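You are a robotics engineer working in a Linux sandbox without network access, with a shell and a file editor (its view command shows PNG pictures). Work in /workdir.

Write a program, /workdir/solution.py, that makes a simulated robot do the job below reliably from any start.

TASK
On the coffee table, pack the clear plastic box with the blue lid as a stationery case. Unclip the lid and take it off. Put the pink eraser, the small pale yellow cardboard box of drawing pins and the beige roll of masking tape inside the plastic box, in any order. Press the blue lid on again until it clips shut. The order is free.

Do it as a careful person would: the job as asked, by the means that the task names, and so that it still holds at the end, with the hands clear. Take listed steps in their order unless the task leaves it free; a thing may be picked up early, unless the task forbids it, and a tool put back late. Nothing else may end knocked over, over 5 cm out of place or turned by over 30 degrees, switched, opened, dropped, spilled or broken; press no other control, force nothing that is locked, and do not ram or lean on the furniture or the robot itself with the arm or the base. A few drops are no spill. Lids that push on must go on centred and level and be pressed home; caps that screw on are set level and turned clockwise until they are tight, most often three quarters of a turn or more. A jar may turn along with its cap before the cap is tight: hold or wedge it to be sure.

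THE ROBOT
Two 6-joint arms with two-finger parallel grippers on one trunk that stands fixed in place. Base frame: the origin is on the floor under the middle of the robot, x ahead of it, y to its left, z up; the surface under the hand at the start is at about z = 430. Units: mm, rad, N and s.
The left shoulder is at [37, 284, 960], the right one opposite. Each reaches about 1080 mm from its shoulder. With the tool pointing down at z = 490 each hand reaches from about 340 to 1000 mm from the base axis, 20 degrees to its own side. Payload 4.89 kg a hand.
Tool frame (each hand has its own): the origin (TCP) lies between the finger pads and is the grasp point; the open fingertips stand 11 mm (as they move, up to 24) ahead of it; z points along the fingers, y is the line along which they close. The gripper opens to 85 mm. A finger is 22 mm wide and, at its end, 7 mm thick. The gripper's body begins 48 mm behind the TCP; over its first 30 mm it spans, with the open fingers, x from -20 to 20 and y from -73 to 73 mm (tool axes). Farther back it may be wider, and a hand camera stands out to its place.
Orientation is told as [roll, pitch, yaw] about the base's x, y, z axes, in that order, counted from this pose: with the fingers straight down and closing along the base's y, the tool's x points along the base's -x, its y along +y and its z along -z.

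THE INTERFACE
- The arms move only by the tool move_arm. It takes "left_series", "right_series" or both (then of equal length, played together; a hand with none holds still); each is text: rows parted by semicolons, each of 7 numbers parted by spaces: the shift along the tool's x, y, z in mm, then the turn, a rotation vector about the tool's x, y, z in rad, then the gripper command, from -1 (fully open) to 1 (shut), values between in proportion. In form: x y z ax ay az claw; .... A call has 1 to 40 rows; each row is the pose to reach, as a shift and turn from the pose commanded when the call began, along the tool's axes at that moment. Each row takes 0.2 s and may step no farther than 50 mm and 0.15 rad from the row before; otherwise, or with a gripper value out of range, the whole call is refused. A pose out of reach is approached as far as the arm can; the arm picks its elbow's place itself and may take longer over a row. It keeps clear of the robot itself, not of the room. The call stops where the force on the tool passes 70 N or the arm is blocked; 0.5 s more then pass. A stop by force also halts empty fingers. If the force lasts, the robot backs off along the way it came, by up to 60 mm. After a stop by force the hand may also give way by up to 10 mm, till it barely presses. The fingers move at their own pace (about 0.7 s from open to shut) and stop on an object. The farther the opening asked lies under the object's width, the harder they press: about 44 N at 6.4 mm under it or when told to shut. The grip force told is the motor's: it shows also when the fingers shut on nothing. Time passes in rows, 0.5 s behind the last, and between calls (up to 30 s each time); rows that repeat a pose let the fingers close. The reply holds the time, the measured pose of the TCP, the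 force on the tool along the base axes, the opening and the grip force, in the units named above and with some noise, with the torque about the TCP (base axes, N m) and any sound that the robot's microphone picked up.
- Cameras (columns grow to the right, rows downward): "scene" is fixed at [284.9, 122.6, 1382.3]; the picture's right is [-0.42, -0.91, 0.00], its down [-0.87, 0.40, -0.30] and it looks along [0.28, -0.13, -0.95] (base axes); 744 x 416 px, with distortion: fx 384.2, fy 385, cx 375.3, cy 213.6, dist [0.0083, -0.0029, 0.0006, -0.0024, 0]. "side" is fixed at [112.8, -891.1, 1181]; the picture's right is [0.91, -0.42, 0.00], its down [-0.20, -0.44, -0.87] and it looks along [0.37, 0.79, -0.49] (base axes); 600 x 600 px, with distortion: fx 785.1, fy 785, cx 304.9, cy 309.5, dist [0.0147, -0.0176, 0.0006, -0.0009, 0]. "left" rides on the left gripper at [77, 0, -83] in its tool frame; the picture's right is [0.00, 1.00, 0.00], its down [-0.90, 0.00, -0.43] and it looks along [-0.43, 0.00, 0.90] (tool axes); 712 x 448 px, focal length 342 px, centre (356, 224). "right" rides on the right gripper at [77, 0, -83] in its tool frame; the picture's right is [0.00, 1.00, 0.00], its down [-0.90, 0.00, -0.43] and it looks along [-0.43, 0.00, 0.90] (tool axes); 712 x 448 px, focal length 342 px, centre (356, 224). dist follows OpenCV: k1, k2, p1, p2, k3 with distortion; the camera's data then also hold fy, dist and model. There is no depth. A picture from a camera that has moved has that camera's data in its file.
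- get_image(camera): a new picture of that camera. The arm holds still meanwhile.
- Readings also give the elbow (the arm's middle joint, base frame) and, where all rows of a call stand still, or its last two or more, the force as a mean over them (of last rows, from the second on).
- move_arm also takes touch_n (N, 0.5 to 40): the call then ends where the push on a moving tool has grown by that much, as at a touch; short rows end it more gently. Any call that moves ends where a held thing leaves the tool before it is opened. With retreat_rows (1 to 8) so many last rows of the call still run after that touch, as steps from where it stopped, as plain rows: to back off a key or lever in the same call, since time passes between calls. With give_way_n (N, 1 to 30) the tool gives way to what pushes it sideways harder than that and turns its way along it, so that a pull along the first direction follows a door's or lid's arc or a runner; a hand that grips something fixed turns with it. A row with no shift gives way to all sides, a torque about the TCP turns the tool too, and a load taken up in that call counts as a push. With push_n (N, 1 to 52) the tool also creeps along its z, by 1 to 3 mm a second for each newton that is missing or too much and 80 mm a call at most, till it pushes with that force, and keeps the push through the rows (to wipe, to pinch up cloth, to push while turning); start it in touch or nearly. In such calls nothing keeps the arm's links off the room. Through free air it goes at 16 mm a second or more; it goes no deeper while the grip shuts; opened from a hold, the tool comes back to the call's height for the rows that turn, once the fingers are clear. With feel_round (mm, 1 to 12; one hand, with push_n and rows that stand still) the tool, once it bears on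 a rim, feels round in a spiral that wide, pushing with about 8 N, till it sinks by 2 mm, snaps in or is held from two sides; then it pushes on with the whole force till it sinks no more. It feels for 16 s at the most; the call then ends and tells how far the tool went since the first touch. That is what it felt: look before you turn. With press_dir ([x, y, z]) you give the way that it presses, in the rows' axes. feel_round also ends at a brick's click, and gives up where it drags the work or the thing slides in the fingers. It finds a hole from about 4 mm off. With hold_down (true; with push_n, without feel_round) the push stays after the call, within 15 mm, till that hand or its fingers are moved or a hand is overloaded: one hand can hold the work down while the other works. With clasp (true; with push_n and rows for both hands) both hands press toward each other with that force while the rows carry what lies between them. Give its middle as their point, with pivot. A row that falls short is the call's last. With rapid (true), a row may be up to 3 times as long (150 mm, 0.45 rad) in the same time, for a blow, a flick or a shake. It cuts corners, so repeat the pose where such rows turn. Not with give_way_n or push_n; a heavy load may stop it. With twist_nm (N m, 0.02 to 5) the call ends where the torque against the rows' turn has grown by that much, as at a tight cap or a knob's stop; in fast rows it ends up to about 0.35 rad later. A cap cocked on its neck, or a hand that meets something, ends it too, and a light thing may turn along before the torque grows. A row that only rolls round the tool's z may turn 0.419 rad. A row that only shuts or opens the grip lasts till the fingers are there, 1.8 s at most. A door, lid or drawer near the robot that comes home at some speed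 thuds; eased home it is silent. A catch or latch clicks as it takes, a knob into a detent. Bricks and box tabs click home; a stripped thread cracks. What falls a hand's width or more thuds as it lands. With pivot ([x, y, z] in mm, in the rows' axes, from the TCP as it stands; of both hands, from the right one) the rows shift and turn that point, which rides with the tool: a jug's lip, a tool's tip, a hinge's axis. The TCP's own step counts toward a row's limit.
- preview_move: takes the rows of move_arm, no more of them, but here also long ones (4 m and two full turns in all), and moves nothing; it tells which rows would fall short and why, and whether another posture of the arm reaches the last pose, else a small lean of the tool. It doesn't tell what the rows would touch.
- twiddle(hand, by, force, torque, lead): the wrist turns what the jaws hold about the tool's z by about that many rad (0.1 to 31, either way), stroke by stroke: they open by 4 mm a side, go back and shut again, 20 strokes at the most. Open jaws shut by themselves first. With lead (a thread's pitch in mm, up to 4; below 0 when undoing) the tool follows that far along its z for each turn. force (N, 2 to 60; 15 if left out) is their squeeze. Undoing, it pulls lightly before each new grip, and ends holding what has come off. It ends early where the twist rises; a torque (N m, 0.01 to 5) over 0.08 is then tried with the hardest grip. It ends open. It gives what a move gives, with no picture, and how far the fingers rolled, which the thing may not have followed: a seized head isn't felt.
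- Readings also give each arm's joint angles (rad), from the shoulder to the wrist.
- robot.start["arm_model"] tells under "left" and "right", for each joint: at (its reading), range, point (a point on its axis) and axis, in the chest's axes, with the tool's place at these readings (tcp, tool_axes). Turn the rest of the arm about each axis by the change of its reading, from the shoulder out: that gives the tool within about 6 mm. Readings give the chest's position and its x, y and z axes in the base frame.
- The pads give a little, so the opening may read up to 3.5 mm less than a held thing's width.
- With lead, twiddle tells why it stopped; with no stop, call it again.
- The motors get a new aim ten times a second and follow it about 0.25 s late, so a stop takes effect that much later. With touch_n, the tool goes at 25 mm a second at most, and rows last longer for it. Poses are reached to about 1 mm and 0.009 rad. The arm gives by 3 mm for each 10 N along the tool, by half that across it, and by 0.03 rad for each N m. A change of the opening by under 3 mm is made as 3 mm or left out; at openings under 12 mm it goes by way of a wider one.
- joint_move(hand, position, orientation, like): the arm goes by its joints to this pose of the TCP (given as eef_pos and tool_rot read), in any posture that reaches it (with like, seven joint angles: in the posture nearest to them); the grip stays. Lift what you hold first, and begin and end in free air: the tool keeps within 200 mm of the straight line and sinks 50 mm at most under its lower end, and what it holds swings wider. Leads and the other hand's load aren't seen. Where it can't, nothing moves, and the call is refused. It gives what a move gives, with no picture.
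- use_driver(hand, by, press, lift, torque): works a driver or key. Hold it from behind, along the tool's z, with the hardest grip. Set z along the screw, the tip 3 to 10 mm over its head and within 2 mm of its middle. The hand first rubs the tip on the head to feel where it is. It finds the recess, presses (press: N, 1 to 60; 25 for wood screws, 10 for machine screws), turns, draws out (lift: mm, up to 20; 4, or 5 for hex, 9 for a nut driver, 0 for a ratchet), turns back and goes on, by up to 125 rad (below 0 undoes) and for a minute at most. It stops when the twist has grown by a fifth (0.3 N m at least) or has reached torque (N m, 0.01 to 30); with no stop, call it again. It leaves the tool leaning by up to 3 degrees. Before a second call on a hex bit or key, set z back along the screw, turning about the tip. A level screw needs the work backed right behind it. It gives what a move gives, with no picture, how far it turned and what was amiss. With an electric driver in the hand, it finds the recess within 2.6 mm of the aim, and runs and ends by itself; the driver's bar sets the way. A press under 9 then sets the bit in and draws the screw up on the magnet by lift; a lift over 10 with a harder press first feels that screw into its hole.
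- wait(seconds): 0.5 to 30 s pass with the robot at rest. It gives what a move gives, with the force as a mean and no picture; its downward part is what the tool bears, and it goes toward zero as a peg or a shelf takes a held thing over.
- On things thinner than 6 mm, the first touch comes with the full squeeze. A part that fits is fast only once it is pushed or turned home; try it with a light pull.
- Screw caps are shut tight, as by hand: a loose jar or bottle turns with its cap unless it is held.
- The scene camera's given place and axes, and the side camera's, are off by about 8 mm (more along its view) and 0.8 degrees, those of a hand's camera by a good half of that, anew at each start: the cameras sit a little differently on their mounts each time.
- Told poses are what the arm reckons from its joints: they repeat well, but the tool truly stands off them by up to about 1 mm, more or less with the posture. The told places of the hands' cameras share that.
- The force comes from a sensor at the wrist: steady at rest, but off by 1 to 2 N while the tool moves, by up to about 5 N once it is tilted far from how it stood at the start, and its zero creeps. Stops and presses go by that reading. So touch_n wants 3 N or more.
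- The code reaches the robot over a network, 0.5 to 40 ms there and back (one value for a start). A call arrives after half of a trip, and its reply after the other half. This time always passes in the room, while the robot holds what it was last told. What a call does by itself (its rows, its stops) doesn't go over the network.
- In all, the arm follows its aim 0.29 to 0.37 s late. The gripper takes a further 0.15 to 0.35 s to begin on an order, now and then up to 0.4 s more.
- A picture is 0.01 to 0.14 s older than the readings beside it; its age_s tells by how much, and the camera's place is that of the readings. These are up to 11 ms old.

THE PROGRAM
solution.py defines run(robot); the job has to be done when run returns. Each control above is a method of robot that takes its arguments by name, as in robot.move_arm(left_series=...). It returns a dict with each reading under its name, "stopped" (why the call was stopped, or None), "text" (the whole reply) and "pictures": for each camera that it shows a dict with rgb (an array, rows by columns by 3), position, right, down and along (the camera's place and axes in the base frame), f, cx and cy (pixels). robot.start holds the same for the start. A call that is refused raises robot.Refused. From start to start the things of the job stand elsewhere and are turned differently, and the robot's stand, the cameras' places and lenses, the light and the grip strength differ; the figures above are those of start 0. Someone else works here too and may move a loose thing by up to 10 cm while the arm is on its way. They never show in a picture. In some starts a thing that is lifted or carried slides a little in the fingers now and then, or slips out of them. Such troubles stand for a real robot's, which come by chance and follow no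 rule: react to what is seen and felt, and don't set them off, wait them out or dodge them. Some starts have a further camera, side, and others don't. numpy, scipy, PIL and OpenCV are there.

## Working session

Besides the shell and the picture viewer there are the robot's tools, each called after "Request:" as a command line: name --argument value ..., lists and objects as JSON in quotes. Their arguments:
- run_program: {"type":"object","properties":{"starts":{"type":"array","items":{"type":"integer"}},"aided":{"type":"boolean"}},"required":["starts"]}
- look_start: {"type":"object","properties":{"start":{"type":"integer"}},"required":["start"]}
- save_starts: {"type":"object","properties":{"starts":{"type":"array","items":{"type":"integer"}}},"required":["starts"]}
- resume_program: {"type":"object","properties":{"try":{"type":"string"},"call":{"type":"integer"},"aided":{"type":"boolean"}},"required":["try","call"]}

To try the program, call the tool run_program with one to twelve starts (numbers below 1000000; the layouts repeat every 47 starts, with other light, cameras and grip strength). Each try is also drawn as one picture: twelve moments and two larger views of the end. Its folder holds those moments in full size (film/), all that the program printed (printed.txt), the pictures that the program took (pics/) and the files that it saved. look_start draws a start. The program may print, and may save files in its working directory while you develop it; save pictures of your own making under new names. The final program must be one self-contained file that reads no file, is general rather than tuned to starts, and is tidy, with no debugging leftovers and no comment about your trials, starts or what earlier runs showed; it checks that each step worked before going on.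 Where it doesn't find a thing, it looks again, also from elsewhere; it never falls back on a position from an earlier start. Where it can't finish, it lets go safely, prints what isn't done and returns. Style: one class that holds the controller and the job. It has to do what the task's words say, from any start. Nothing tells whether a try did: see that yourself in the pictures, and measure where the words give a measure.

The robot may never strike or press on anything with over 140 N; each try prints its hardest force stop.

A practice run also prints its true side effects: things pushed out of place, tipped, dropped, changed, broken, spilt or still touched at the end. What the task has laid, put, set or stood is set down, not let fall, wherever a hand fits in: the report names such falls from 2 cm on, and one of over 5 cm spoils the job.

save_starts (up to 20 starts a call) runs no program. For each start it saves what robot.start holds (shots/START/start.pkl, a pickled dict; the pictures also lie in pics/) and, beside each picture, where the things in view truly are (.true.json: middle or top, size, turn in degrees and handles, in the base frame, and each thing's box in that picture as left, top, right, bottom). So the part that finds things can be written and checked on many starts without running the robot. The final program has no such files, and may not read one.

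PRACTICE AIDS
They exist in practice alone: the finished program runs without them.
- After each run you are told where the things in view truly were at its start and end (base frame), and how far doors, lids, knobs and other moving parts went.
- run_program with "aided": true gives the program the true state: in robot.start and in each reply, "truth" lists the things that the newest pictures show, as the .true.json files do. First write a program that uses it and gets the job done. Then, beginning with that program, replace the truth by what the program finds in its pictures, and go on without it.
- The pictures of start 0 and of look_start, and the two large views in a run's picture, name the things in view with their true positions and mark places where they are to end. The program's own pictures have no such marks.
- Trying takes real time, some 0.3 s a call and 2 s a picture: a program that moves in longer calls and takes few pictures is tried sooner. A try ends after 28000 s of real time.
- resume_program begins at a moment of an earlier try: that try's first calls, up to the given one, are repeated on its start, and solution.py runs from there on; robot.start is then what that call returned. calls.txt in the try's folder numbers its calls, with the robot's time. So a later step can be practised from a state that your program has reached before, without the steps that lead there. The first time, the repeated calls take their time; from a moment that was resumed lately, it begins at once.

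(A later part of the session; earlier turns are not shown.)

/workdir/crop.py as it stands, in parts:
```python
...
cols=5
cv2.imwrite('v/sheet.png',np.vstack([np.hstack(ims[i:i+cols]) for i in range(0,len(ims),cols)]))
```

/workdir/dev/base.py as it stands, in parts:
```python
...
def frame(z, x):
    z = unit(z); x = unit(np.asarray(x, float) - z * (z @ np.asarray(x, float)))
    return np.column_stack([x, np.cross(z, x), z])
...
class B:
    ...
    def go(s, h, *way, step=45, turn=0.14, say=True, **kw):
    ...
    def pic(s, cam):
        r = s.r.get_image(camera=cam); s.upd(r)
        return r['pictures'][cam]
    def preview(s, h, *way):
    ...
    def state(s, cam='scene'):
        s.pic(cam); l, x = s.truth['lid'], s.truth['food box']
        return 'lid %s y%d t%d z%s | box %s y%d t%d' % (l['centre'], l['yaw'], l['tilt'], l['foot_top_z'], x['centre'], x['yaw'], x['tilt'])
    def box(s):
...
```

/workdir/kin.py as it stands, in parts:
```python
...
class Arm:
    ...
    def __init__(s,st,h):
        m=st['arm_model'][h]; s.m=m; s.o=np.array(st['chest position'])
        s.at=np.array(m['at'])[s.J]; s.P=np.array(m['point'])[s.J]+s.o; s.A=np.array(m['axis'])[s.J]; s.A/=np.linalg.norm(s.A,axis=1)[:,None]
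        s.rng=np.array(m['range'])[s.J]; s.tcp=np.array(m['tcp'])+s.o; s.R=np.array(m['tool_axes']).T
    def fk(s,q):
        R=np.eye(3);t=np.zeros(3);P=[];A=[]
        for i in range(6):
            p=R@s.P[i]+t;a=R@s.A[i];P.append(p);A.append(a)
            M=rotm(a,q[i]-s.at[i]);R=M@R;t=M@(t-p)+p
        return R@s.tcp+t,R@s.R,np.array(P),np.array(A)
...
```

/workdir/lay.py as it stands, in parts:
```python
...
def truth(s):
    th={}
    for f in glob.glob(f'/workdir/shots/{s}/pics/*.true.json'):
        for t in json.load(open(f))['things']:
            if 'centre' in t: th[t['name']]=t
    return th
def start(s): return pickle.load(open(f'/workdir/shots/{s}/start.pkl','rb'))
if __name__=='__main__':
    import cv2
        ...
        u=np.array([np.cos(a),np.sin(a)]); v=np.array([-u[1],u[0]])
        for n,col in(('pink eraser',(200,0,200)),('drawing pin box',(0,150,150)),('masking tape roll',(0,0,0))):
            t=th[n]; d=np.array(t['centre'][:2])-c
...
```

View /workdir/v/m.png

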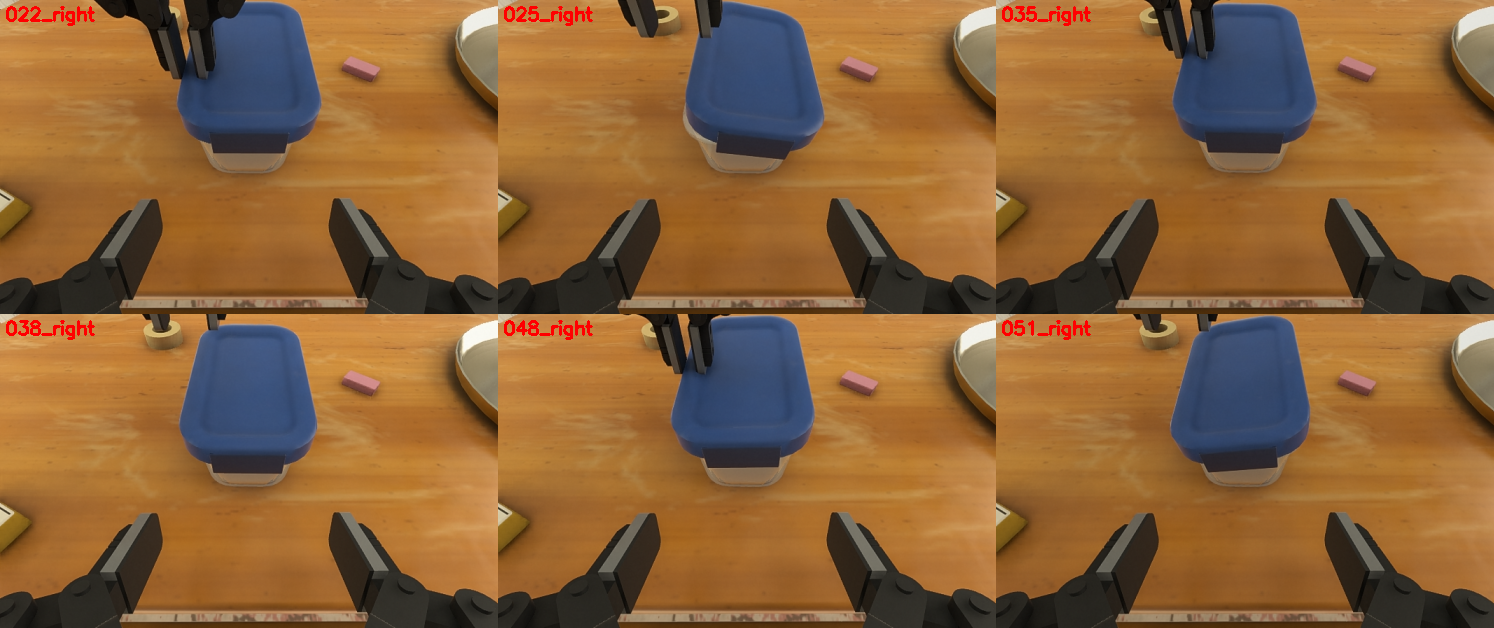

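```bash
cd /workdir; cat > col.py <<'E'
from lay import *
import cv2
def proj(p,P):
    d=np.asarray(P,float)-p['position']; z=d@p['along']; x=d@p['right']/z; y=d@p['down']/z
    if 'dist' in p:
        k1,k2,p1,p2,k3=p['dist']; r=x*x+y*y; k=1+k1*r+k2*r*r
        x,y=x*k+2*p1*x*y+p2*(r+2*x*x),y*k+p1*(r+2*y*y)+2*p2*x*y
    return np.stack([p['cx']+p['f']*x,p['cy']+p.get('fy',p['f'])*y],-1)
if __name__=='__main__':
    rows={n:[] for n in ('pink eraser','drawing pin box','masking tape roll')}
    for s in range(60):
        d=start(s); th=truth(s)
        for n in rows:
            t=th[n]; best=None
            for cam in ('left','right','scene'):
                p=d['pictures'][cam]; uv=proj(p,t['centre']); H,W=p['rgb'].shape[:2]
                seen=[x for x in json.load(open(f'shots/{s}/pics/000_{cam}.true.json'))['things'] if x['name']==n and 'box' in x]
                if seen and 30<uv[0]<W-30 and 30<uv[1]<H-30: best=p; break
            if best is None: continue
            g=np.mgrid[-50:50,-50:50].astype(float); P=np.stack([t['centre'][0]-g[0],t['centre'][1]-g[1],np.full((100,100),t['foot_top_z'][1])],-1)
            m=proj(best,P).astype(np.float32); im=cv2.remap(best['rgb'],m[...,0],m[...,1],cv2.INTER_LINEAR)[...,::-1].copy()
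            cv2.putText(im,f'{s}{cam[0]}',(2,10),0,0.35,(255,0,0),1); rows[n].append(im)
    ims=sum([v[:54]+[np.zeros_like(v[0])]*(54-len(v[:54])) for v in rows.values()],[])
    cv2.imwrite('v/sheet.png',np.vstack([np.hstack(ims[i:i+18]) for i in range(0,len(ims),18)]))
E
python3 col.py
```

```text
(no output)
```

View /workdir/v/sheet.png

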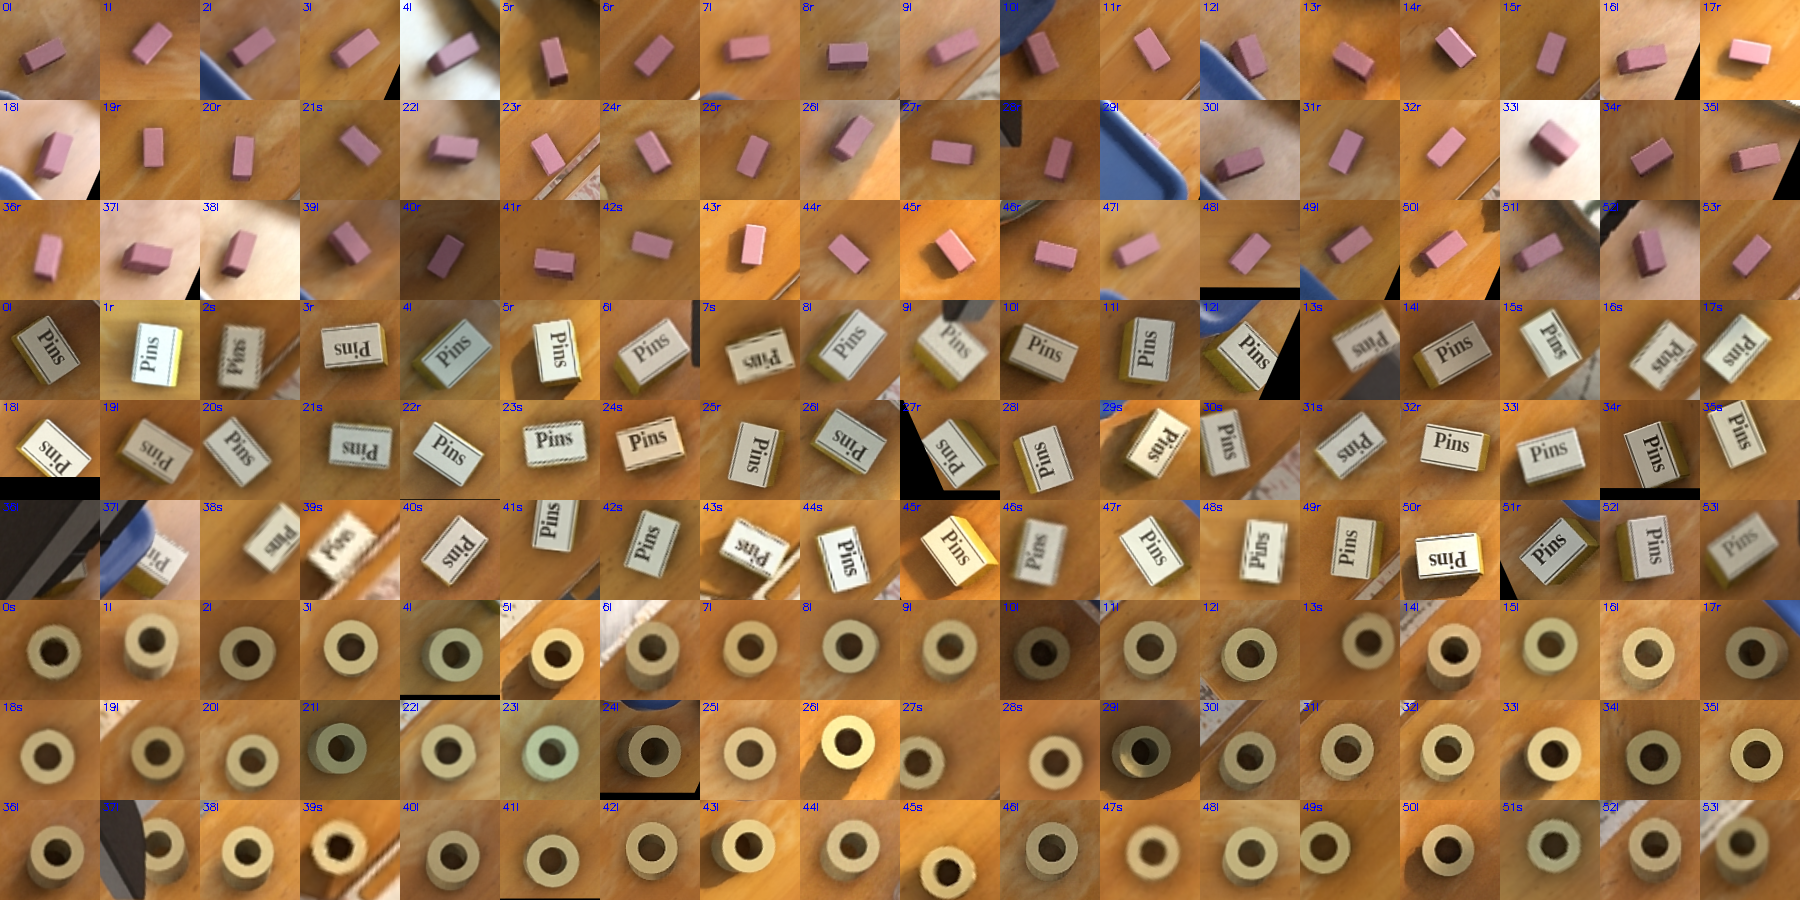

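```bash
cd /workdir; cat > hull.py <<'E'
from col import *
us=np.arange(-200,300,8.);vs=np.arange(-640,-180,8.);zs=np.arange(440,960,8.)
U,V,Zz=np.meshgrid(us,vs,zs,indexing='ij'); hit=np.zeros(U.shape);n=np.zeros(U.shape)
ex=[]
for s in range(60):
    d=start(s); b=truth(s)['food box']; a=np.radians(b['yaw']+180); c=np.array(b['centre']); c[2]=0; u=np.array([np.cos(a),np.sin(a),0]); v=np.array([-u[1],u[0],0])
    P=c+U[...,None]*u+V[...,None]*v+Zz[...,None]*np.array([0,0,1.])
    for cam,p in d['pictures'].items():
        im=p['rgb']; hsv=cv2.cvtColor(im,cv2.COLOR_RGB2HSV); H,W=im.shape[:2]
        m=((hsv[...,0]>24)&(hsv[...,0]<70)&(hsv[...,1]>90))|((hsv[...,0]>150)&(hsv[...,0]<178)&(hsv[...,1]>50))
        m=cv2.morphologyEx(m.astype(np.uint8),cv2.MORPH_CLOSE,np.ones((5,5),np.uint8))
        dep=(P-p['position'])@p['along']; uv=proj(p,P); ok=(dep>50)&(uv[...,0]>0)&(uv[...,0]<W-1)&(uv[...,1]>0)&(uv[...,1]<H-1)
        if cam in('left','right'): ok&=uv[...,1]<270
        n+=ok; hit[ok]+=m[uv[ok][:,1].astype(int),uv[ok][:,0].astype(int)]
        if cam=='side':
            q=proj(p,c+28*u-390*v+[0,0,780])
            if 40<q[0]<560 and q[1]>60: ex.append(s)
f=hit/np.maximum(n,6)
print(ex)
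for k in range(4,len(zs),5):
    m=f[:,:,k]>0.55
    if m.any(): print(zs[k],'u',U[:,:,k][m].min(),U[:,:,k][m].max(),'v',V[:,:,k][m].min(),V[:,:,k][m].max(),'n',n[:,:,k][m].mean().round())
ims=[start(s)['pictures']['side']['rgb'][...,::-1] for s in ex[:3]]
cv2.imwrite('v/m.png',np.hstack(ims))
E
python3 hull.py
```

```text
[11, 15, 17, 18, 23, 27, 35, 39, 43, 45, 46, 47, 49]
472.0 u 40.0 88.0 v -616.0 -544.0 n 42.0
512.0 u 16.0 104.0 v -640.0 -480.0 n 39.0
552.0 u 8.0 120.0 v -640.0 -352.0 n 37.0
592.0 u 0.0 112.0 v -640.0 -336.0 n 37.0
632.0 u -8.0 112.0 v -640.0 -368.0 n 35.0
672.0 u -24.0 112.0 v -640.0 -352.0 n 36.0
712.0 u -32.0 104.0 v -640.0 -328.0 n 35.0
752.0 u -40.0 96.0 v -592.0 -312.0 n 35.0
792.0 u -48.0 128.0 v -536.0 -296.0 n 35.0
832.0 u -48.0 128.0 v -520.0 -296.0 n 29.0
872.0 u -56.0 120.0 v -496.0 -304.0 n 21.0
912.0 u -48.0 80.0 v -464.0 -320.0 n 16.0
952.0 u -16.0 96.0 v -448.0 -368.0 n 10.0
```

View /workdir/v/m.png

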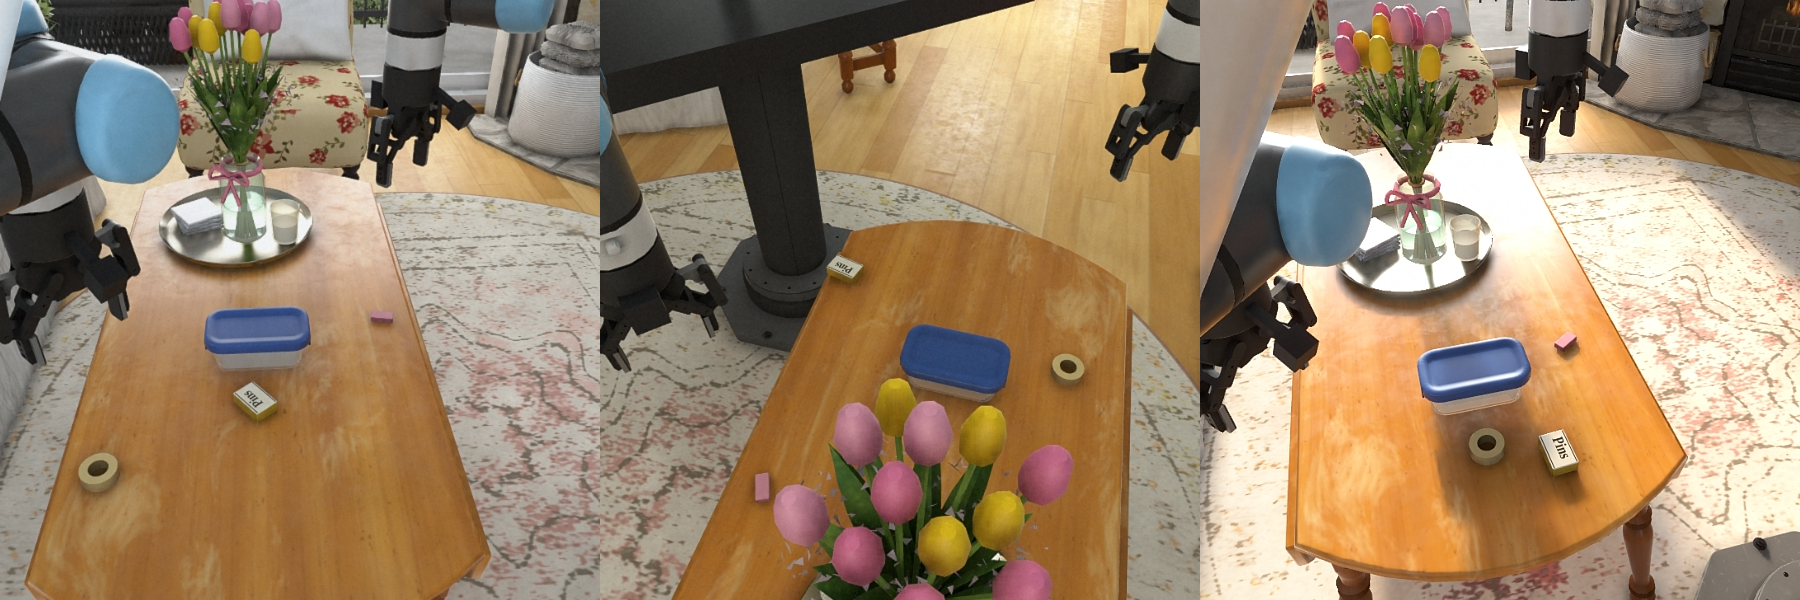

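```bash
cd /workdir; mkdir -p src; cat > src/a_head.py <<'E'
"""Packs the eraser, the drawing pins and the masking tape into the clip box and shuts it.

Lengths are in mm, forces in N. A pose is a 4 x 4 matrix in the base frame. Box and lid have
their x along the long side and their origin in the middle of their top.
"""
import itertools

import cv2
import numpy as np
from scipy.optimize import least_squares
from scipy.spatial.transform import Rotation

HANDS = ("left", "right")
UP = np.array([0.0, 0.0, 1.0])
TABLE = 430.0
ERASER, PINS, TAPE, BOX, LID = "eraser", "box of pins", "masking tape", "box", "lid"
SIZE = {ERASER: (40.0, 20.0, 11.0), PINS: (60.0, 40.0, 20.0), TAPE: (52.0, 52.0, 18.0),
        BOX: (162.0, 90.0, 61.0), LID: (170.0, 98.0, 27.0)}
BOX_TOP = TABLE + SIZE[BOX][2]
BOX_FLOOR = TABLE + 4.0
BOX_END = 70.0           # from the middle of the box's floor to its end wall
LID_OVER_BOX = 7.0       # top of the clipped lid over the box's rim
LID_RIM = 42.8           # from the lid's middle to the middle of its raised long rim
LID_RECESS = 4.0
RIM_WIDTH = 12.0
OPEN = 85.0
TRAVEL_HEIGHT = 580.0
TRAY_RADIUS = 166.0
E
cat > src/b_geom.py <<'E'


class StepFailed(Exception):
    """A step did not work out; it may be tried again."""


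class StationeryPacker:
    """Controller and job."""

    def __init__(self, robot):
        self.robot = robot
        self.reading = robot.start
        self.sounds = []
        self.aim = {hand: self.tool(hand) for hand in HANDS}
        self.opening = {hand: OPEN for hand in HANDS}
        self.load = {hand: None for hand in HANDS}
        self.mount = {hand: np.zeros(6) for hand in HANDS}
        self.place = {}
        self.size = dict(SIZE)
        self.packed = []
        self.tray = None
        self.lid_on = True

    # ------------------------------------------------------------------ poses

    @staticmethod
    def pose(position=(0, 0, 0), turn=(0, 0, 0)):
        pose = np.eye(4)
        pose[:3, :3] = cv2.Rodrigues(np.array(turn, float))[0]
        pose[:3, 3] = position
        return pose

    @classmethod
    def flat(cls, x, y, z, yaw):
        return cls.pose((x, y, z), (0, 0, yaw))

    @classmethod
    def downward(cls, position, yaw=0.0):
        """Fingers straight down, the camera on the side that the yaw points to."""
        return cls.pose(position, (0, 0, yaw)) @ np.diag([1.0, -1.0, -1.0, 1.0])

    @classmethod
    def raised(cls, pose, height):
        return cls.pose(UP * height) @ pose

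    @classmethod
    def backed(cls, pose, distance):
        return pose @ cls.pose(-UP * distance)

    @staticmethod
    def apply(pose, points):
        return np.asarray(points, float) @ pose[:3, :3].T + pose[:3, 3]

    @staticmethod
    def yaw(pose):
        return np.arctan2(pose[1, 0], pose[0, 0])

    @staticmethod
    def apart(a, b):
        """Distance and angle between two poses."""
        cosine = (np.trace(a[:3, :3].T @ b[:3, :3]) - 1) / 2
        return np.linalg.norm(a[:3, 3] - b[:3, 3]), np.arccos(np.clip(cosine, -1, 1))

    @staticmethod
    def fingertip(opening):
        """How far the fingertips stand ahead of the TCP."""
        return np.interp(opening, [0, 20, 40, 55, 70, 85], [23.8, 24.1, 22.4, 19.9, 16.2, 11.0])

    # ------------------------------------------------------------------ arm model

    def wrist(self, hand, position, direction):
        """Wrist centre, the arm plane's forward and normal directions, and joint 5's axis."""
        side = 1.0 if hand == "right" else -1.0
        centre = position - 242.0 * direction
        offset = centre[:2] - (60.0, -420.0 * side)
        pan = np.arctan2(offset[1], offset[0]) - side * np.arcsin(min(1.0, 134.0 / np.hypot(*offset)))
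        forward = np.array([np.cos(pan), np.sin(pan), 0.0])
        normal = np.array([-forward[1], forward[0], 0.0])
        axis = np.cross(direction, normal)
        return centre, forward, normal, axis / np.linalg.norm(axis)

    def roll(self, hand, pose):
        """The angle of the last joint."""
        axis = self.wrist(hand, pose[:3, 3], pose[:3, 2])[3]
        return np.arctan2(axis @ pose[:3, 1], -axis @ pose[:3, 0])

    def links(self, hand, pose):
        """The arm as capsules (start, end, radius), or None where the pose is out of reach."""
        side = 1.0 if hand == "right" else -1.0
        upper, fore = 425.0, 392.0
        shoulder = np.array([60.0, -420.0 * side, 960.0])
        centre, forward, normal, axis = self.wrist(hand, pose[:3, 3], pose[:3, 2])
        inner = centre - 100.0 * axis
        out, up = (inner - shoulder) @ forward, inner[2] - shoulder[2]
        span = np.hypot(out, up)
        if not 230.0 < span < upper + fore - 6.0 or abs(self.roll(hand, pose)) > 2.99:
            return None
        bend = np.arccos((span ** 2 - upper ** 2 - fore ** 2) / (2 * upper * fore))
        lift = np.arctan2(out, up) - np.arctan2(fore * np.sin(bend), upper + fore * np.cos(bend))
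        if lift > 1.92 or lift + bend + np.arctan2(axis[2], axis @ forward) > 4.7:
            return None
        elbow = shoulder + upper * (np.sin(lift) * forward + np.cos(lift) * UP) + 7.0 * side * normal
        outer = inner - 127.0 * side * normal
        camera = self.apply(pose, (77.0, 0.0, -90.0))
        palm = self.apply(pose, (0.0, 0.0, -85.0))
        return [(elbow, outer, 45.0), (outer - 25.0 * side * normal, inner, 45.0),
                (inner - 20.0 * axis, centre, 43.0), (centre - 20.0 * pose[:3, 2], palm, 43.0),
                (camera, palm, 25.0), (palm, pose[:3, 3], 35.0)]

    def arm_room(self, hand, pose):
        """Room between the arm and the tray with its flowers; -inf where out of reach."""
        links = self.links(hand, pose)
        if links is None:
            return -np.inf
        if self.tray is None:
            return 500.0
        share = np.linspace(0, 1, 6)[:, None]
        points = np.vstack([a + share * (b - a) for a, b, _ in links])
        radii = np.repeat([radius for _, _, radius in links], len(share))
        spread = np.interp(points[:, 2], [TABLE + 90, TABLE + 130, TABLE + 190, TABLE + 370], [150, 95, 95, 158])
        beside = np.linalg.norm(points[:, :2] - self.tray, axis=1) - spread
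        return float(np.min(np.maximum(beside, points[:, 2] - TABLE - 495) - radii))

    def room_along(self, hand, poses):
        return min(self.arm_room(hand, pose) for pose in poses)

    def gripper_room(self, pose, opening, ignore=()):
        """Room between the gripper and the things on the table."""
        tip, half = self.fingertip(opening), opening / 2
        sections = [(0, 11, half + 8), (18, 11, half + 10), (30, 14, half + 16), (40, 19, half + 27),
                    (48, 19, half + 32), (62, 20, max(half + 32, 62))]
        points = [(i * x, j * y, tip - h) for h, x, y in sections for i in (-1, 0, 1) for j in (-1, -0.8, 0.8, 1)]
        points += [(i * 20, j * 30, tip - 62) for i in (-1, 1) for j in (-1, 0, 1)]
        return self.room_for(self.apply(pose, points), ignore)

    def room_for(self, points, ignore=()):
        """Least distance from the points to the things on the table."""
        room = np.inf
        for name, place in self.place.items():
            if name in ignore or name in self.packed or (name == LID and self.lid_on and BOX in ignore):
                continue
            if name in self.load.values():
                continue
            local = self.apply(np.linalg.inv(place), points)
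            length, width, _ = self.size[name]
            radius = 26.0 if name in (BOX, LID) or self.is_round(name) else 0.0
            over = np.abs(local[:, :2]) - (length / 2 - radius, width / 2 - radius)
            beside = np.linalg.norm(np.maximum(over, 0), axis=1) + np.minimum(over.max(axis=1), 0) - radius
            room = min(room, np.maximum(beside, local[:, 2]).min())
        if self.tray is not None:
            beside = np.linalg.norm(points[:, :2] - self.tray, axis=1) - TRAY_RADIUS
            room = min(room, np.maximum(beside, points[:, 2] - TABLE - 25).min())
        return room

    def is_round(self, name):
        return name == TAPE and self.size[TAPE] == SIZE[TAPE]
E
cat > src/c_move.py <<'E'

    # ------------------------------------------------------------------ motion

    def tool(self, hand):
        """The measured pose of the TCP."""
        turn = Rotation.from_euler("xyz", self.reading[hand + "_tool_rot"]).as_rotvec()
        return self.pose(self.reading[hand + "_eef_pos"], turn) @ np.diag([-1.0, 1.0, -1.0, 1.0])

    def force(self, hand):
        return np.array(self.reading[hand + "_wrist_force"], float)

    def gap(self, hand):
        return self.reading[hand + "_finger_gap"]

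    def note(self, reply):
        self.reading = reply
        self.sounds += [line for line in reply["text"].splitlines() if line.startswith("heard")]

    def heard(self, word):
        return any(word in line for line in self.sounds)

    def play(self, hand, poses, opening=None, loaded=False, **options):
        """Sends the poses as rows; False where the arm was stopped on the way.

        With loaded, the tool is expected to stand off its aim because it pushes or pulls.
        """
        if opening is not None:
            self.opening[hand] = float(np.clip(opening, 0, OPEN))
        claw = 1 - 2 * self.opening[hand] / OPEN
        poses = list(poses)
        while poses:
            origin = self.aim[hand]
            batch = list(itertools.takewhile(lambda pose: self.apart(origin, pose)[1] < 2.0, poses[:40]))
            poses = poses[len(batch):]
            rows = []
            for pose in batch:
                step = np.linalg.inv(origin) @ pose
                row = (*step[:3, 3], *Rotation.from_matrix(step[:3, :3]).as_rotvec(), claw)
                rows.append(" ".join(f"{value:.4f}" for value in row))
            self.note(self.robot.move_arm(**{hand + "_series": "; ".join(rows)}, **options))
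            distance, angle = self.apart(self.tool(hand), batch[-1])
            astray = not loaded and (distance > 2.0 or angle > 0.02)
            self.aim[hand] = self.tool(hand) if self.reading["stopped"] or astray else batch[-1]
            if self.reading["stopped"] or (astray and (distance > 30 or angle > 0.12)):
                return False
        return True

    def straight(self, start, goal, step):
        """Poses on the straight way from start to goal."""
        distance, angle = self.apart(start, goal)
        count = max(1, int(np.ceil(max(distance / step, angle / min(0.13, step / 150)))))
        turn = Rotation.from_matrix(goal[:3, :3] @ start[:3, :3].T).as_rotvec()
        poses = []
        for share in np.linspace(0, 1, count + 1)[1:]:
            pose = self.pose(turn=turn * share) @ start
            pose[:3, 3] = start[:3, 3] + share * (goal[:3, 3] - start[:3, 3])
            poses.append(pose)
        return poses

    def line(self, hand, *goals, step=30.0, **options):
        poses = [self.aim[hand]]
        for goal in goals:
            poses += self.straight(poses[-1], goal, step)
        return self.play(hand, poses[1:], **options)

    def guarded(self, hand, goal, touch=4.0, step=5.0):
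        """Moves slowly till the goal or a touch; returns the distance that is left."""
        self.line(hand, goal, step=step, touch_n=touch)
        return self.apart(self.tool(hand), goal)[0] if self.reading["stopped"] else 0.0

    def sweep(self, hand, start, goal, step):
        """Poses from start to goal that turn the last joint the way round that it can go."""
        rolls = self.roll(hand, start), self.roll(hand, goal)
        tilt = np.arccos(np.clip(start[:3, 2] @ goal[:3, 2], -1, 1))
        count = max(1, int(max(self.apart(start, goal)[0] / step, abs(rolls[1] - rolls[0]) / 0.13, tilt / 0.1)))
        while True:
            poses = [start]
            for share in np.linspace(0, 1, count + 1)[1:]:
                position = start[:3, 3] + share * (goal[:3, 3] - start[:3, 3])
                z = start[:3, 2] + share * (goal[:3, 2] - start[:3, 2])
                z /= np.linalg.norm(z)
                x = -self.wrist(hand, position, z)[3]
                pose = self.pose(position)
                pose[:3, :3] = np.column_stack([x, np.cross(z, x), z])
                poses.append(pose @ self.pose(turn=UP * (rolls[0] + share * (rolls[1] - rolls[0]))))
            steps = np.array([self.apart(a, b) for a, b in zip(poses, poses[1:])])
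            excess = max(steps[:, 0].max() / step, steps[:, 1].max() / 0.14)
            if excess <= 1:
                return poses[1:]
            count = max(count + 1, int(count * excess))

    def travel(self, hand, goal, opening=None, height=TRAVEL_HEIGHT):
        """Goes to the goal over the things on the table and round the flowers."""
        start = self.aim[hand]
        step = 30.0 if self.load[hand] else 48.0
        first, last = (self.raised(pose, max(0.0, height - pose[2, 3])) for pose in (start, goal))
        if self.apart(start, goal)[0] < 40 and self.apart(start, goal)[1] < 0.5:
            first, last = start, goal
        rise = self.straight(start, first, step) if first[2, 3] > start[2, 3] + 1 else []
        sink = self.straight(last, goal, step) if last[2, 3] > goal[2, 3] + 1 else []
        if not rise:
            first = start
        if not sink:
            last = goal
        wanted = min(20.0, self.arm_room(hand, first) - 3, self.arm_room(hand, last) - 3)
        best, best_room = None, -np.inf
        for pull in (0, 60, 130, 220):
            stops = [first, last]
            if pull:
                away = np.append(np.array([300.0, 0.0]) - (first[:2, 3] + last[:2, 3]) / 2, 0)
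                detour = self.pose(pull * away / np.linalg.norm(away))
                stops[1:1] = [pose for pose in (detour @ first, detour @ last) if self.links(hand, pose)]
            way = [pose for a, b in zip(stops, stops[1:]) for pose in self.sweep(hand, a, b, step)]
            room = self.room_along(hand, way)
            if best is None or room > best_room:
                best, best_room = way, room
            if room >= wanted:
                break
        if not self.play(hand, rise + best + sink[:-1] + [goal], opening):
            raise StepFailed(f"the {hand} arm was stopped on its way")

    def park(self, hand):
        """Takes the hand out of the other's way."""
        goal = self.downward((400.0, 430.0 if hand == "left" else -430.0, 720.0), np.pi)
        if self.apart(self.aim[hand], goal)[0] > 20:
            self.travel(hand, goal)

    def take_turn(self, hand):
        self.park("left" if hand == "right" else "right")

    def set_jaws(self, hand, opening):
        self.play(hand, [self.aim[hand]] * 3, opening)

    def grips(self, hand, width, slack=4.5):
        return self.reading[hand + "_gripper_force"] > 4 and abs(self.gap(hand) - width) < slack
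E
cat > dev/t_kin.py <<'E'
import sys,pickle,numpy as np
sys.path.insert(0,'/workdir')
exec(open('src/a_head.py').read()+open('src/b_geom.py').read()+open('src/c_move.py').read())
from kin import Arm
st=pickle.load(open('shots/0/start.pkl','rb'))
class R: start=st
j=StationeryPacker(R)
for h in HANDS:
    A=Arm(st,h)
    for dq in (np.zeros(6),np.array([.3,.4,-.2,.6,.4,1.0])):
        q=A.at+dq; p,S,P,_=A.fk(q); T=np.eye(4);T[:3,:3]=S;T[:3,3]=p
        L=j.links(h,T); print(h,q[5].round(3),j.roll(h,T).round(3),(L[0][0]-P[2]).round(1),(L[0][1]-P[3]).round(1),(L[1][1]-P[4]).round(1))
    g=j.downward((700,0,600),1.0); w=j.sweep(h,j.aim[h],g,48); print(len(w),j.apart(w[-1],g),j.apart(w[0],j.aim[h]))
E
python3 dev/t_kin.py
```

```text
left 0.165 -0.165 [ 0.  -0.1  0. ] [ 0.   0.1 -0. ] [ 0.1  0.  -0. ]
left 1.165 -1.165 [-0.  -0.1  0.1] [0.  0.1 0. ] [ 0. -0.  0.]
16 (np.float64(0.0), np.float64(0.0)) (np.float64(17.01918609430251), np.float64(0.13706646639264455))
right -0.022 -0.022 [-0.  -0.1  0. ] [ 0. -0.  0.] [-0.  -0.1  0. ]
right 0.978 0.978 [-0.1 -0.  -0. ] [-0.   0.1  0. ] [-0.  0.  0.]
19 (np.float64(0.0), np.float64(0.0)) (np.float64(17.118294631193045), np.float64(0.11021852508863468))
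```

```bash
cd /workdir && ls && ls src dev && cat src/a_head.py src/b_geom.py
```

```text
col.py
crop.py
dev
hull.py
k1.py
kin.py
lay.py
mk.sh
mont.py
pics
runs
sheet.py
shots
solution.py
src
start0
tab.py
v
dev:
base.py
e1.py
e2.py
e3.py
e4.py
e5.py
e6.py
e7.py
t_kin.py

src:
a_head.py
b_geom.py
c_move.py
"""Packs the eraser, the drawing pins and the masking tape into the clip box and shuts it.

Lengths are in mm, forces in N. A pose is a 4 x 4 matrix in the base frame. Box and lid have
their x along the long side and their origin in the middle of their top.
"""
import itertools

import cv2
import numpy as np
from scipy.optimize import least_squares
from scipy.spatial.transform import Rotation

HANDS = ("left", "right")
UP = np.array([0.0, 0.0, 1.0])
TABLE = 430.0
ERASER, PINS, TAPE, BOX, LID = "eraser", "box of pins", "masking tape", "box", "lid"
SIZE = {ERASER: (40.0, 20.0, 11.0), PINS: (60.0, 40.0, 20.0), TAPE: (52.0, 52.0, 18.0),
        BOX: (162.0, 90.0, 61.0), LID: (170.0, 98.0, 27.0)}
BOX_TOP = TABLE + SIZE[BOX][2]
BOX_FLOOR = TABLE + 4.0
BOX_END = 70.0           # from the middle of the box's floor to its end wall
LID_OVER_BOX = 7.0       # top of the clipped lid over the box's rim
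LID_RIM = 42.8           # from the lid's middle to the middle of its raised long rim
LID_RECESS = 4.0
RIM_WIDTH = 12.0
OPEN = 85.0
TRAVEL_HEIGHT = 580.0
TRAY_RADIUS = 166.0


class StepFailed(Exception):
    """A step did not work out; it may be tried again."""


class StationeryPacker:
    """Controller and job."""

    def __init__(self, robot):
        self.robot = robot
        self.reading = robot.start
        self.sounds = []
        self.aim = {hand: self.tool(hand) for hand in HANDS}
        self.opening = {hand: OPEN for hand in HANDS}
        self.load = {hand: None for hand in HANDS}
        self.mount = {hand: np.zeros(6) for hand in HANDS}
        self.place = {}
        self.size = dict(SIZE)
        self.packed = []
        self.tray = None
        self.lid_on = True

    # ------------------------------------------------------------------ poses

    @staticmethod
    def pose(position=(0, 0, 0), turn=(0, 0, 0)):
        pose = np.eye(4)
        pose[:3, :3] = cv2.Rodrigues(np.array(turn, float))[0]
        pose[:3, 3] = position
        return pose

    @classmethod
    def flat(cls, x, y, z, yaw):
        return cls.pose((x, y, z), (0, 0, yaw))

    @classmethod
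    def downward(cls, position, yaw=0.0):
        """Fingers straight down, the camera on the side that the yaw points to."""
        return cls.pose(position, (0, 0, yaw)) @ np.diag([1.0, -1.0, -1.0, 1.0])

    @classmethod
    def raised(cls, pose, height):
        return cls.pose(UP * height) @ pose

    @classmethod
    def backed(cls, pose, distance):
        return pose @ cls.pose(-UP * distance)

    @staticmethod
    def apply(pose, points):
        return np.asarray(points, float) @ pose[:3, :3].T + pose[:3, 3]

    @staticmethod
    def yaw(pose):
        return np.arctan2(pose[1, 0], pose[0, 0])

    @staticmethod
    def apart(a, b):
        """Distance and angle between two poses."""
        cosine = (np.trace(a[:3, :3].T @ b[:3, :3]) - 1) / 2
        return np.linalg.norm(a[:3, 3] - b[:3, 3]), np.arccos(np.clip(cosine, -1, 1))

    @staticmethod
    def fingertip(opening):
        """How far the fingertips stand ahead of the TCP."""
        return np.interp(opening, [0, 20, 40, 55, 70, 85], [23.8, 24.1, 22.4, 19.9, 16.2, 11.0])

    # ------------------------------------------------------------------ arm model

    def wrist(self, hand, position, direction):
        """Wrist centre, the arm plane's forward and normal directions, and joint 5's axis."""
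        side = 1.0 if hand == "right" else -1.0
        centre = position - 242.0 * direction
        offset = centre[:2] - (60.0, -420.0 * side)
        pan = np.arctan2(offset[1], offset[0]) - side * np.arcsin(min(1.0, 134.0 / np.hypot(*offset)))
        forward = np.array([np.cos(pan), np.sin(pan), 0.0])
        normal = np.array([-forward[1], forward[0], 0.0])
        axis = np.cross(direction, normal)
        return centre, forward, normal, axis / np.linalg.norm(axis)

    def roll(self, hand, pose):
        """The angle of the last joint."""
        axis = self.wrist(hand, pose[:3, 3], pose[:3, 2])[3]
        return np.arctan2(axis @ pose[:3, 1], -axis @ pose[:3, 0])

    def links(self, hand, pose):
        """The arm as capsules (start, end, radius), or None where the pose is out of reach."""
        side = 1.0 if hand == "right" else -1.0
        upper, fore = 425.0, 392.0
        shoulder = np.array([60.0, -420.0 * side, 960.0])
        centre, forward, normal, axis = self.wrist(hand, pose[:3, 3], pose[:3, 2])
        inner = centre - 100.0 * axis
        out, up = (inner - shoulder) @ forward, inner[2] - shoulder[2]
        span = np.hypot(out, up)
        if not 230.0 < span < upper + fore - 6.0 or abs(self.roll(hand, pose)) > 2.99:
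            return None
        bend = np.arccos((span ** 2 - upper ** 2 - fore ** 2) / (2 * upper * fore))
        lift = np.arctan2(out, up) - np.arctan2(fore * np.sin(bend), upper + fore * np.cos(bend))
        if lift > 1.92 or lift + bend + np.arctan2(axis[2], axis @ forward) > 4.7:
            return None
        elbow = shoulder + upper * (np.sin(lift) * forward + np.cos(lift) * UP) + 7.0 * side * normal
        outer = inner - 127.0 * side * normal
        camera = self.apply(pose, (77.0, 0.0, -90.0))
        palm = self.apply(pose, (0.0, 0.0, -85.0))
        return [(elbow, outer, 45.0), (outer - 25.0 * side * normal, inner, 45.0),
                (inner - 20.0 * axis, centre, 43.0), (centre - 20.0 * pose[:3, 2], palm, 43.0),
                (camera, palm, 25.0), (palm, pose[:3, 3], 35.0)]

    def arm_room(self, hand, pose):
        """Room between the arm and the tray with its flowers; -inf where out of reach."""
        links = self.links(hand, pose)
        if links is None:
            return -np.inf
        if self.tray is None:
            return 500.0
        share = np.linspace(0, 1, 6)[:, None]
        points = np.vstack([a + share * (b - a) for a, b, _ in links])
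        radii = np.repeat([radius for _, _, radius in links], len(share))
        spread = np.interp(points[:, 2], [TABLE + 90, TABLE + 130, TABLE + 190, TABLE + 370], [150, 95, 95, 158])
        beside = np.linalg.norm(points[:, :2] - self.tray, axis=1) - spread
        return float(np.min(np.maximum(beside, points[:, 2] - TABLE - 495) - radii))

    def room_along(self, hand, poses):
        return min(self.arm_room(hand, pose) for pose in poses)

    def gripper_room(self, pose, opening, ignore=()):
        """Room between the gripper and the things on the table."""
        tip, half = self.fingertip(opening), opening / 2
        sections = [(0, 11, half + 8), (18, 11, half + 10), (30, 14, half + 16), (40, 19, half + 27),
                    (48, 19, half + 32), (62, 20, max(half + 32, 62))]
        points = [(i * x, j * y, tip - h) for h, x, y in sections for i in (-1, 0, 1) for j in (-1, -0.8, 0.8, 1)]
        points += [(i * 20, j * 30, tip - 62) for i in (-1, 1) for j in (-1, 0, 1)]
        return self.room_for(self.apply(pose, points), ignore)

    def room_for(self, points, ignore=()):
        """Least distance from the points to the things on the table."""
        room = np.inf
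        for name, place in self.place.items():
            if name in ignore or name in self.packed or (name == LID and self.lid_on and BOX in ignore):
                continue
            if name in self.load.values():
                continue
            local = self.apply(np.linalg.inv(place), points)
            length, width, _ = self.size[name]
            radius = 26.0 if name in (BOX, LID) or self.is_round(name) else 0.0
            over = np.abs(local[:, :2]) - (length / 2 - radius, width / 2 - radius)
            beside = np.linalg.norm(np.maximum(over, 0), axis=1) + np.minimum(over.max(axis=1), 0) - radius
            room = min(room, np.maximum(beside, local[:, 2]).min())
        if self.tray is not None:
            beside = np.linalg.norm(points[:, :2] - self.tray, axis=1) - TRAY_RADIUS
            room = min(room, np.maximum(beside, points[:, 2] - TABLE - 25).min())
        return room

    def is_round(self, name):
        return name == TAPE and self.size[TAPE] == SIZE[TAPE]
```

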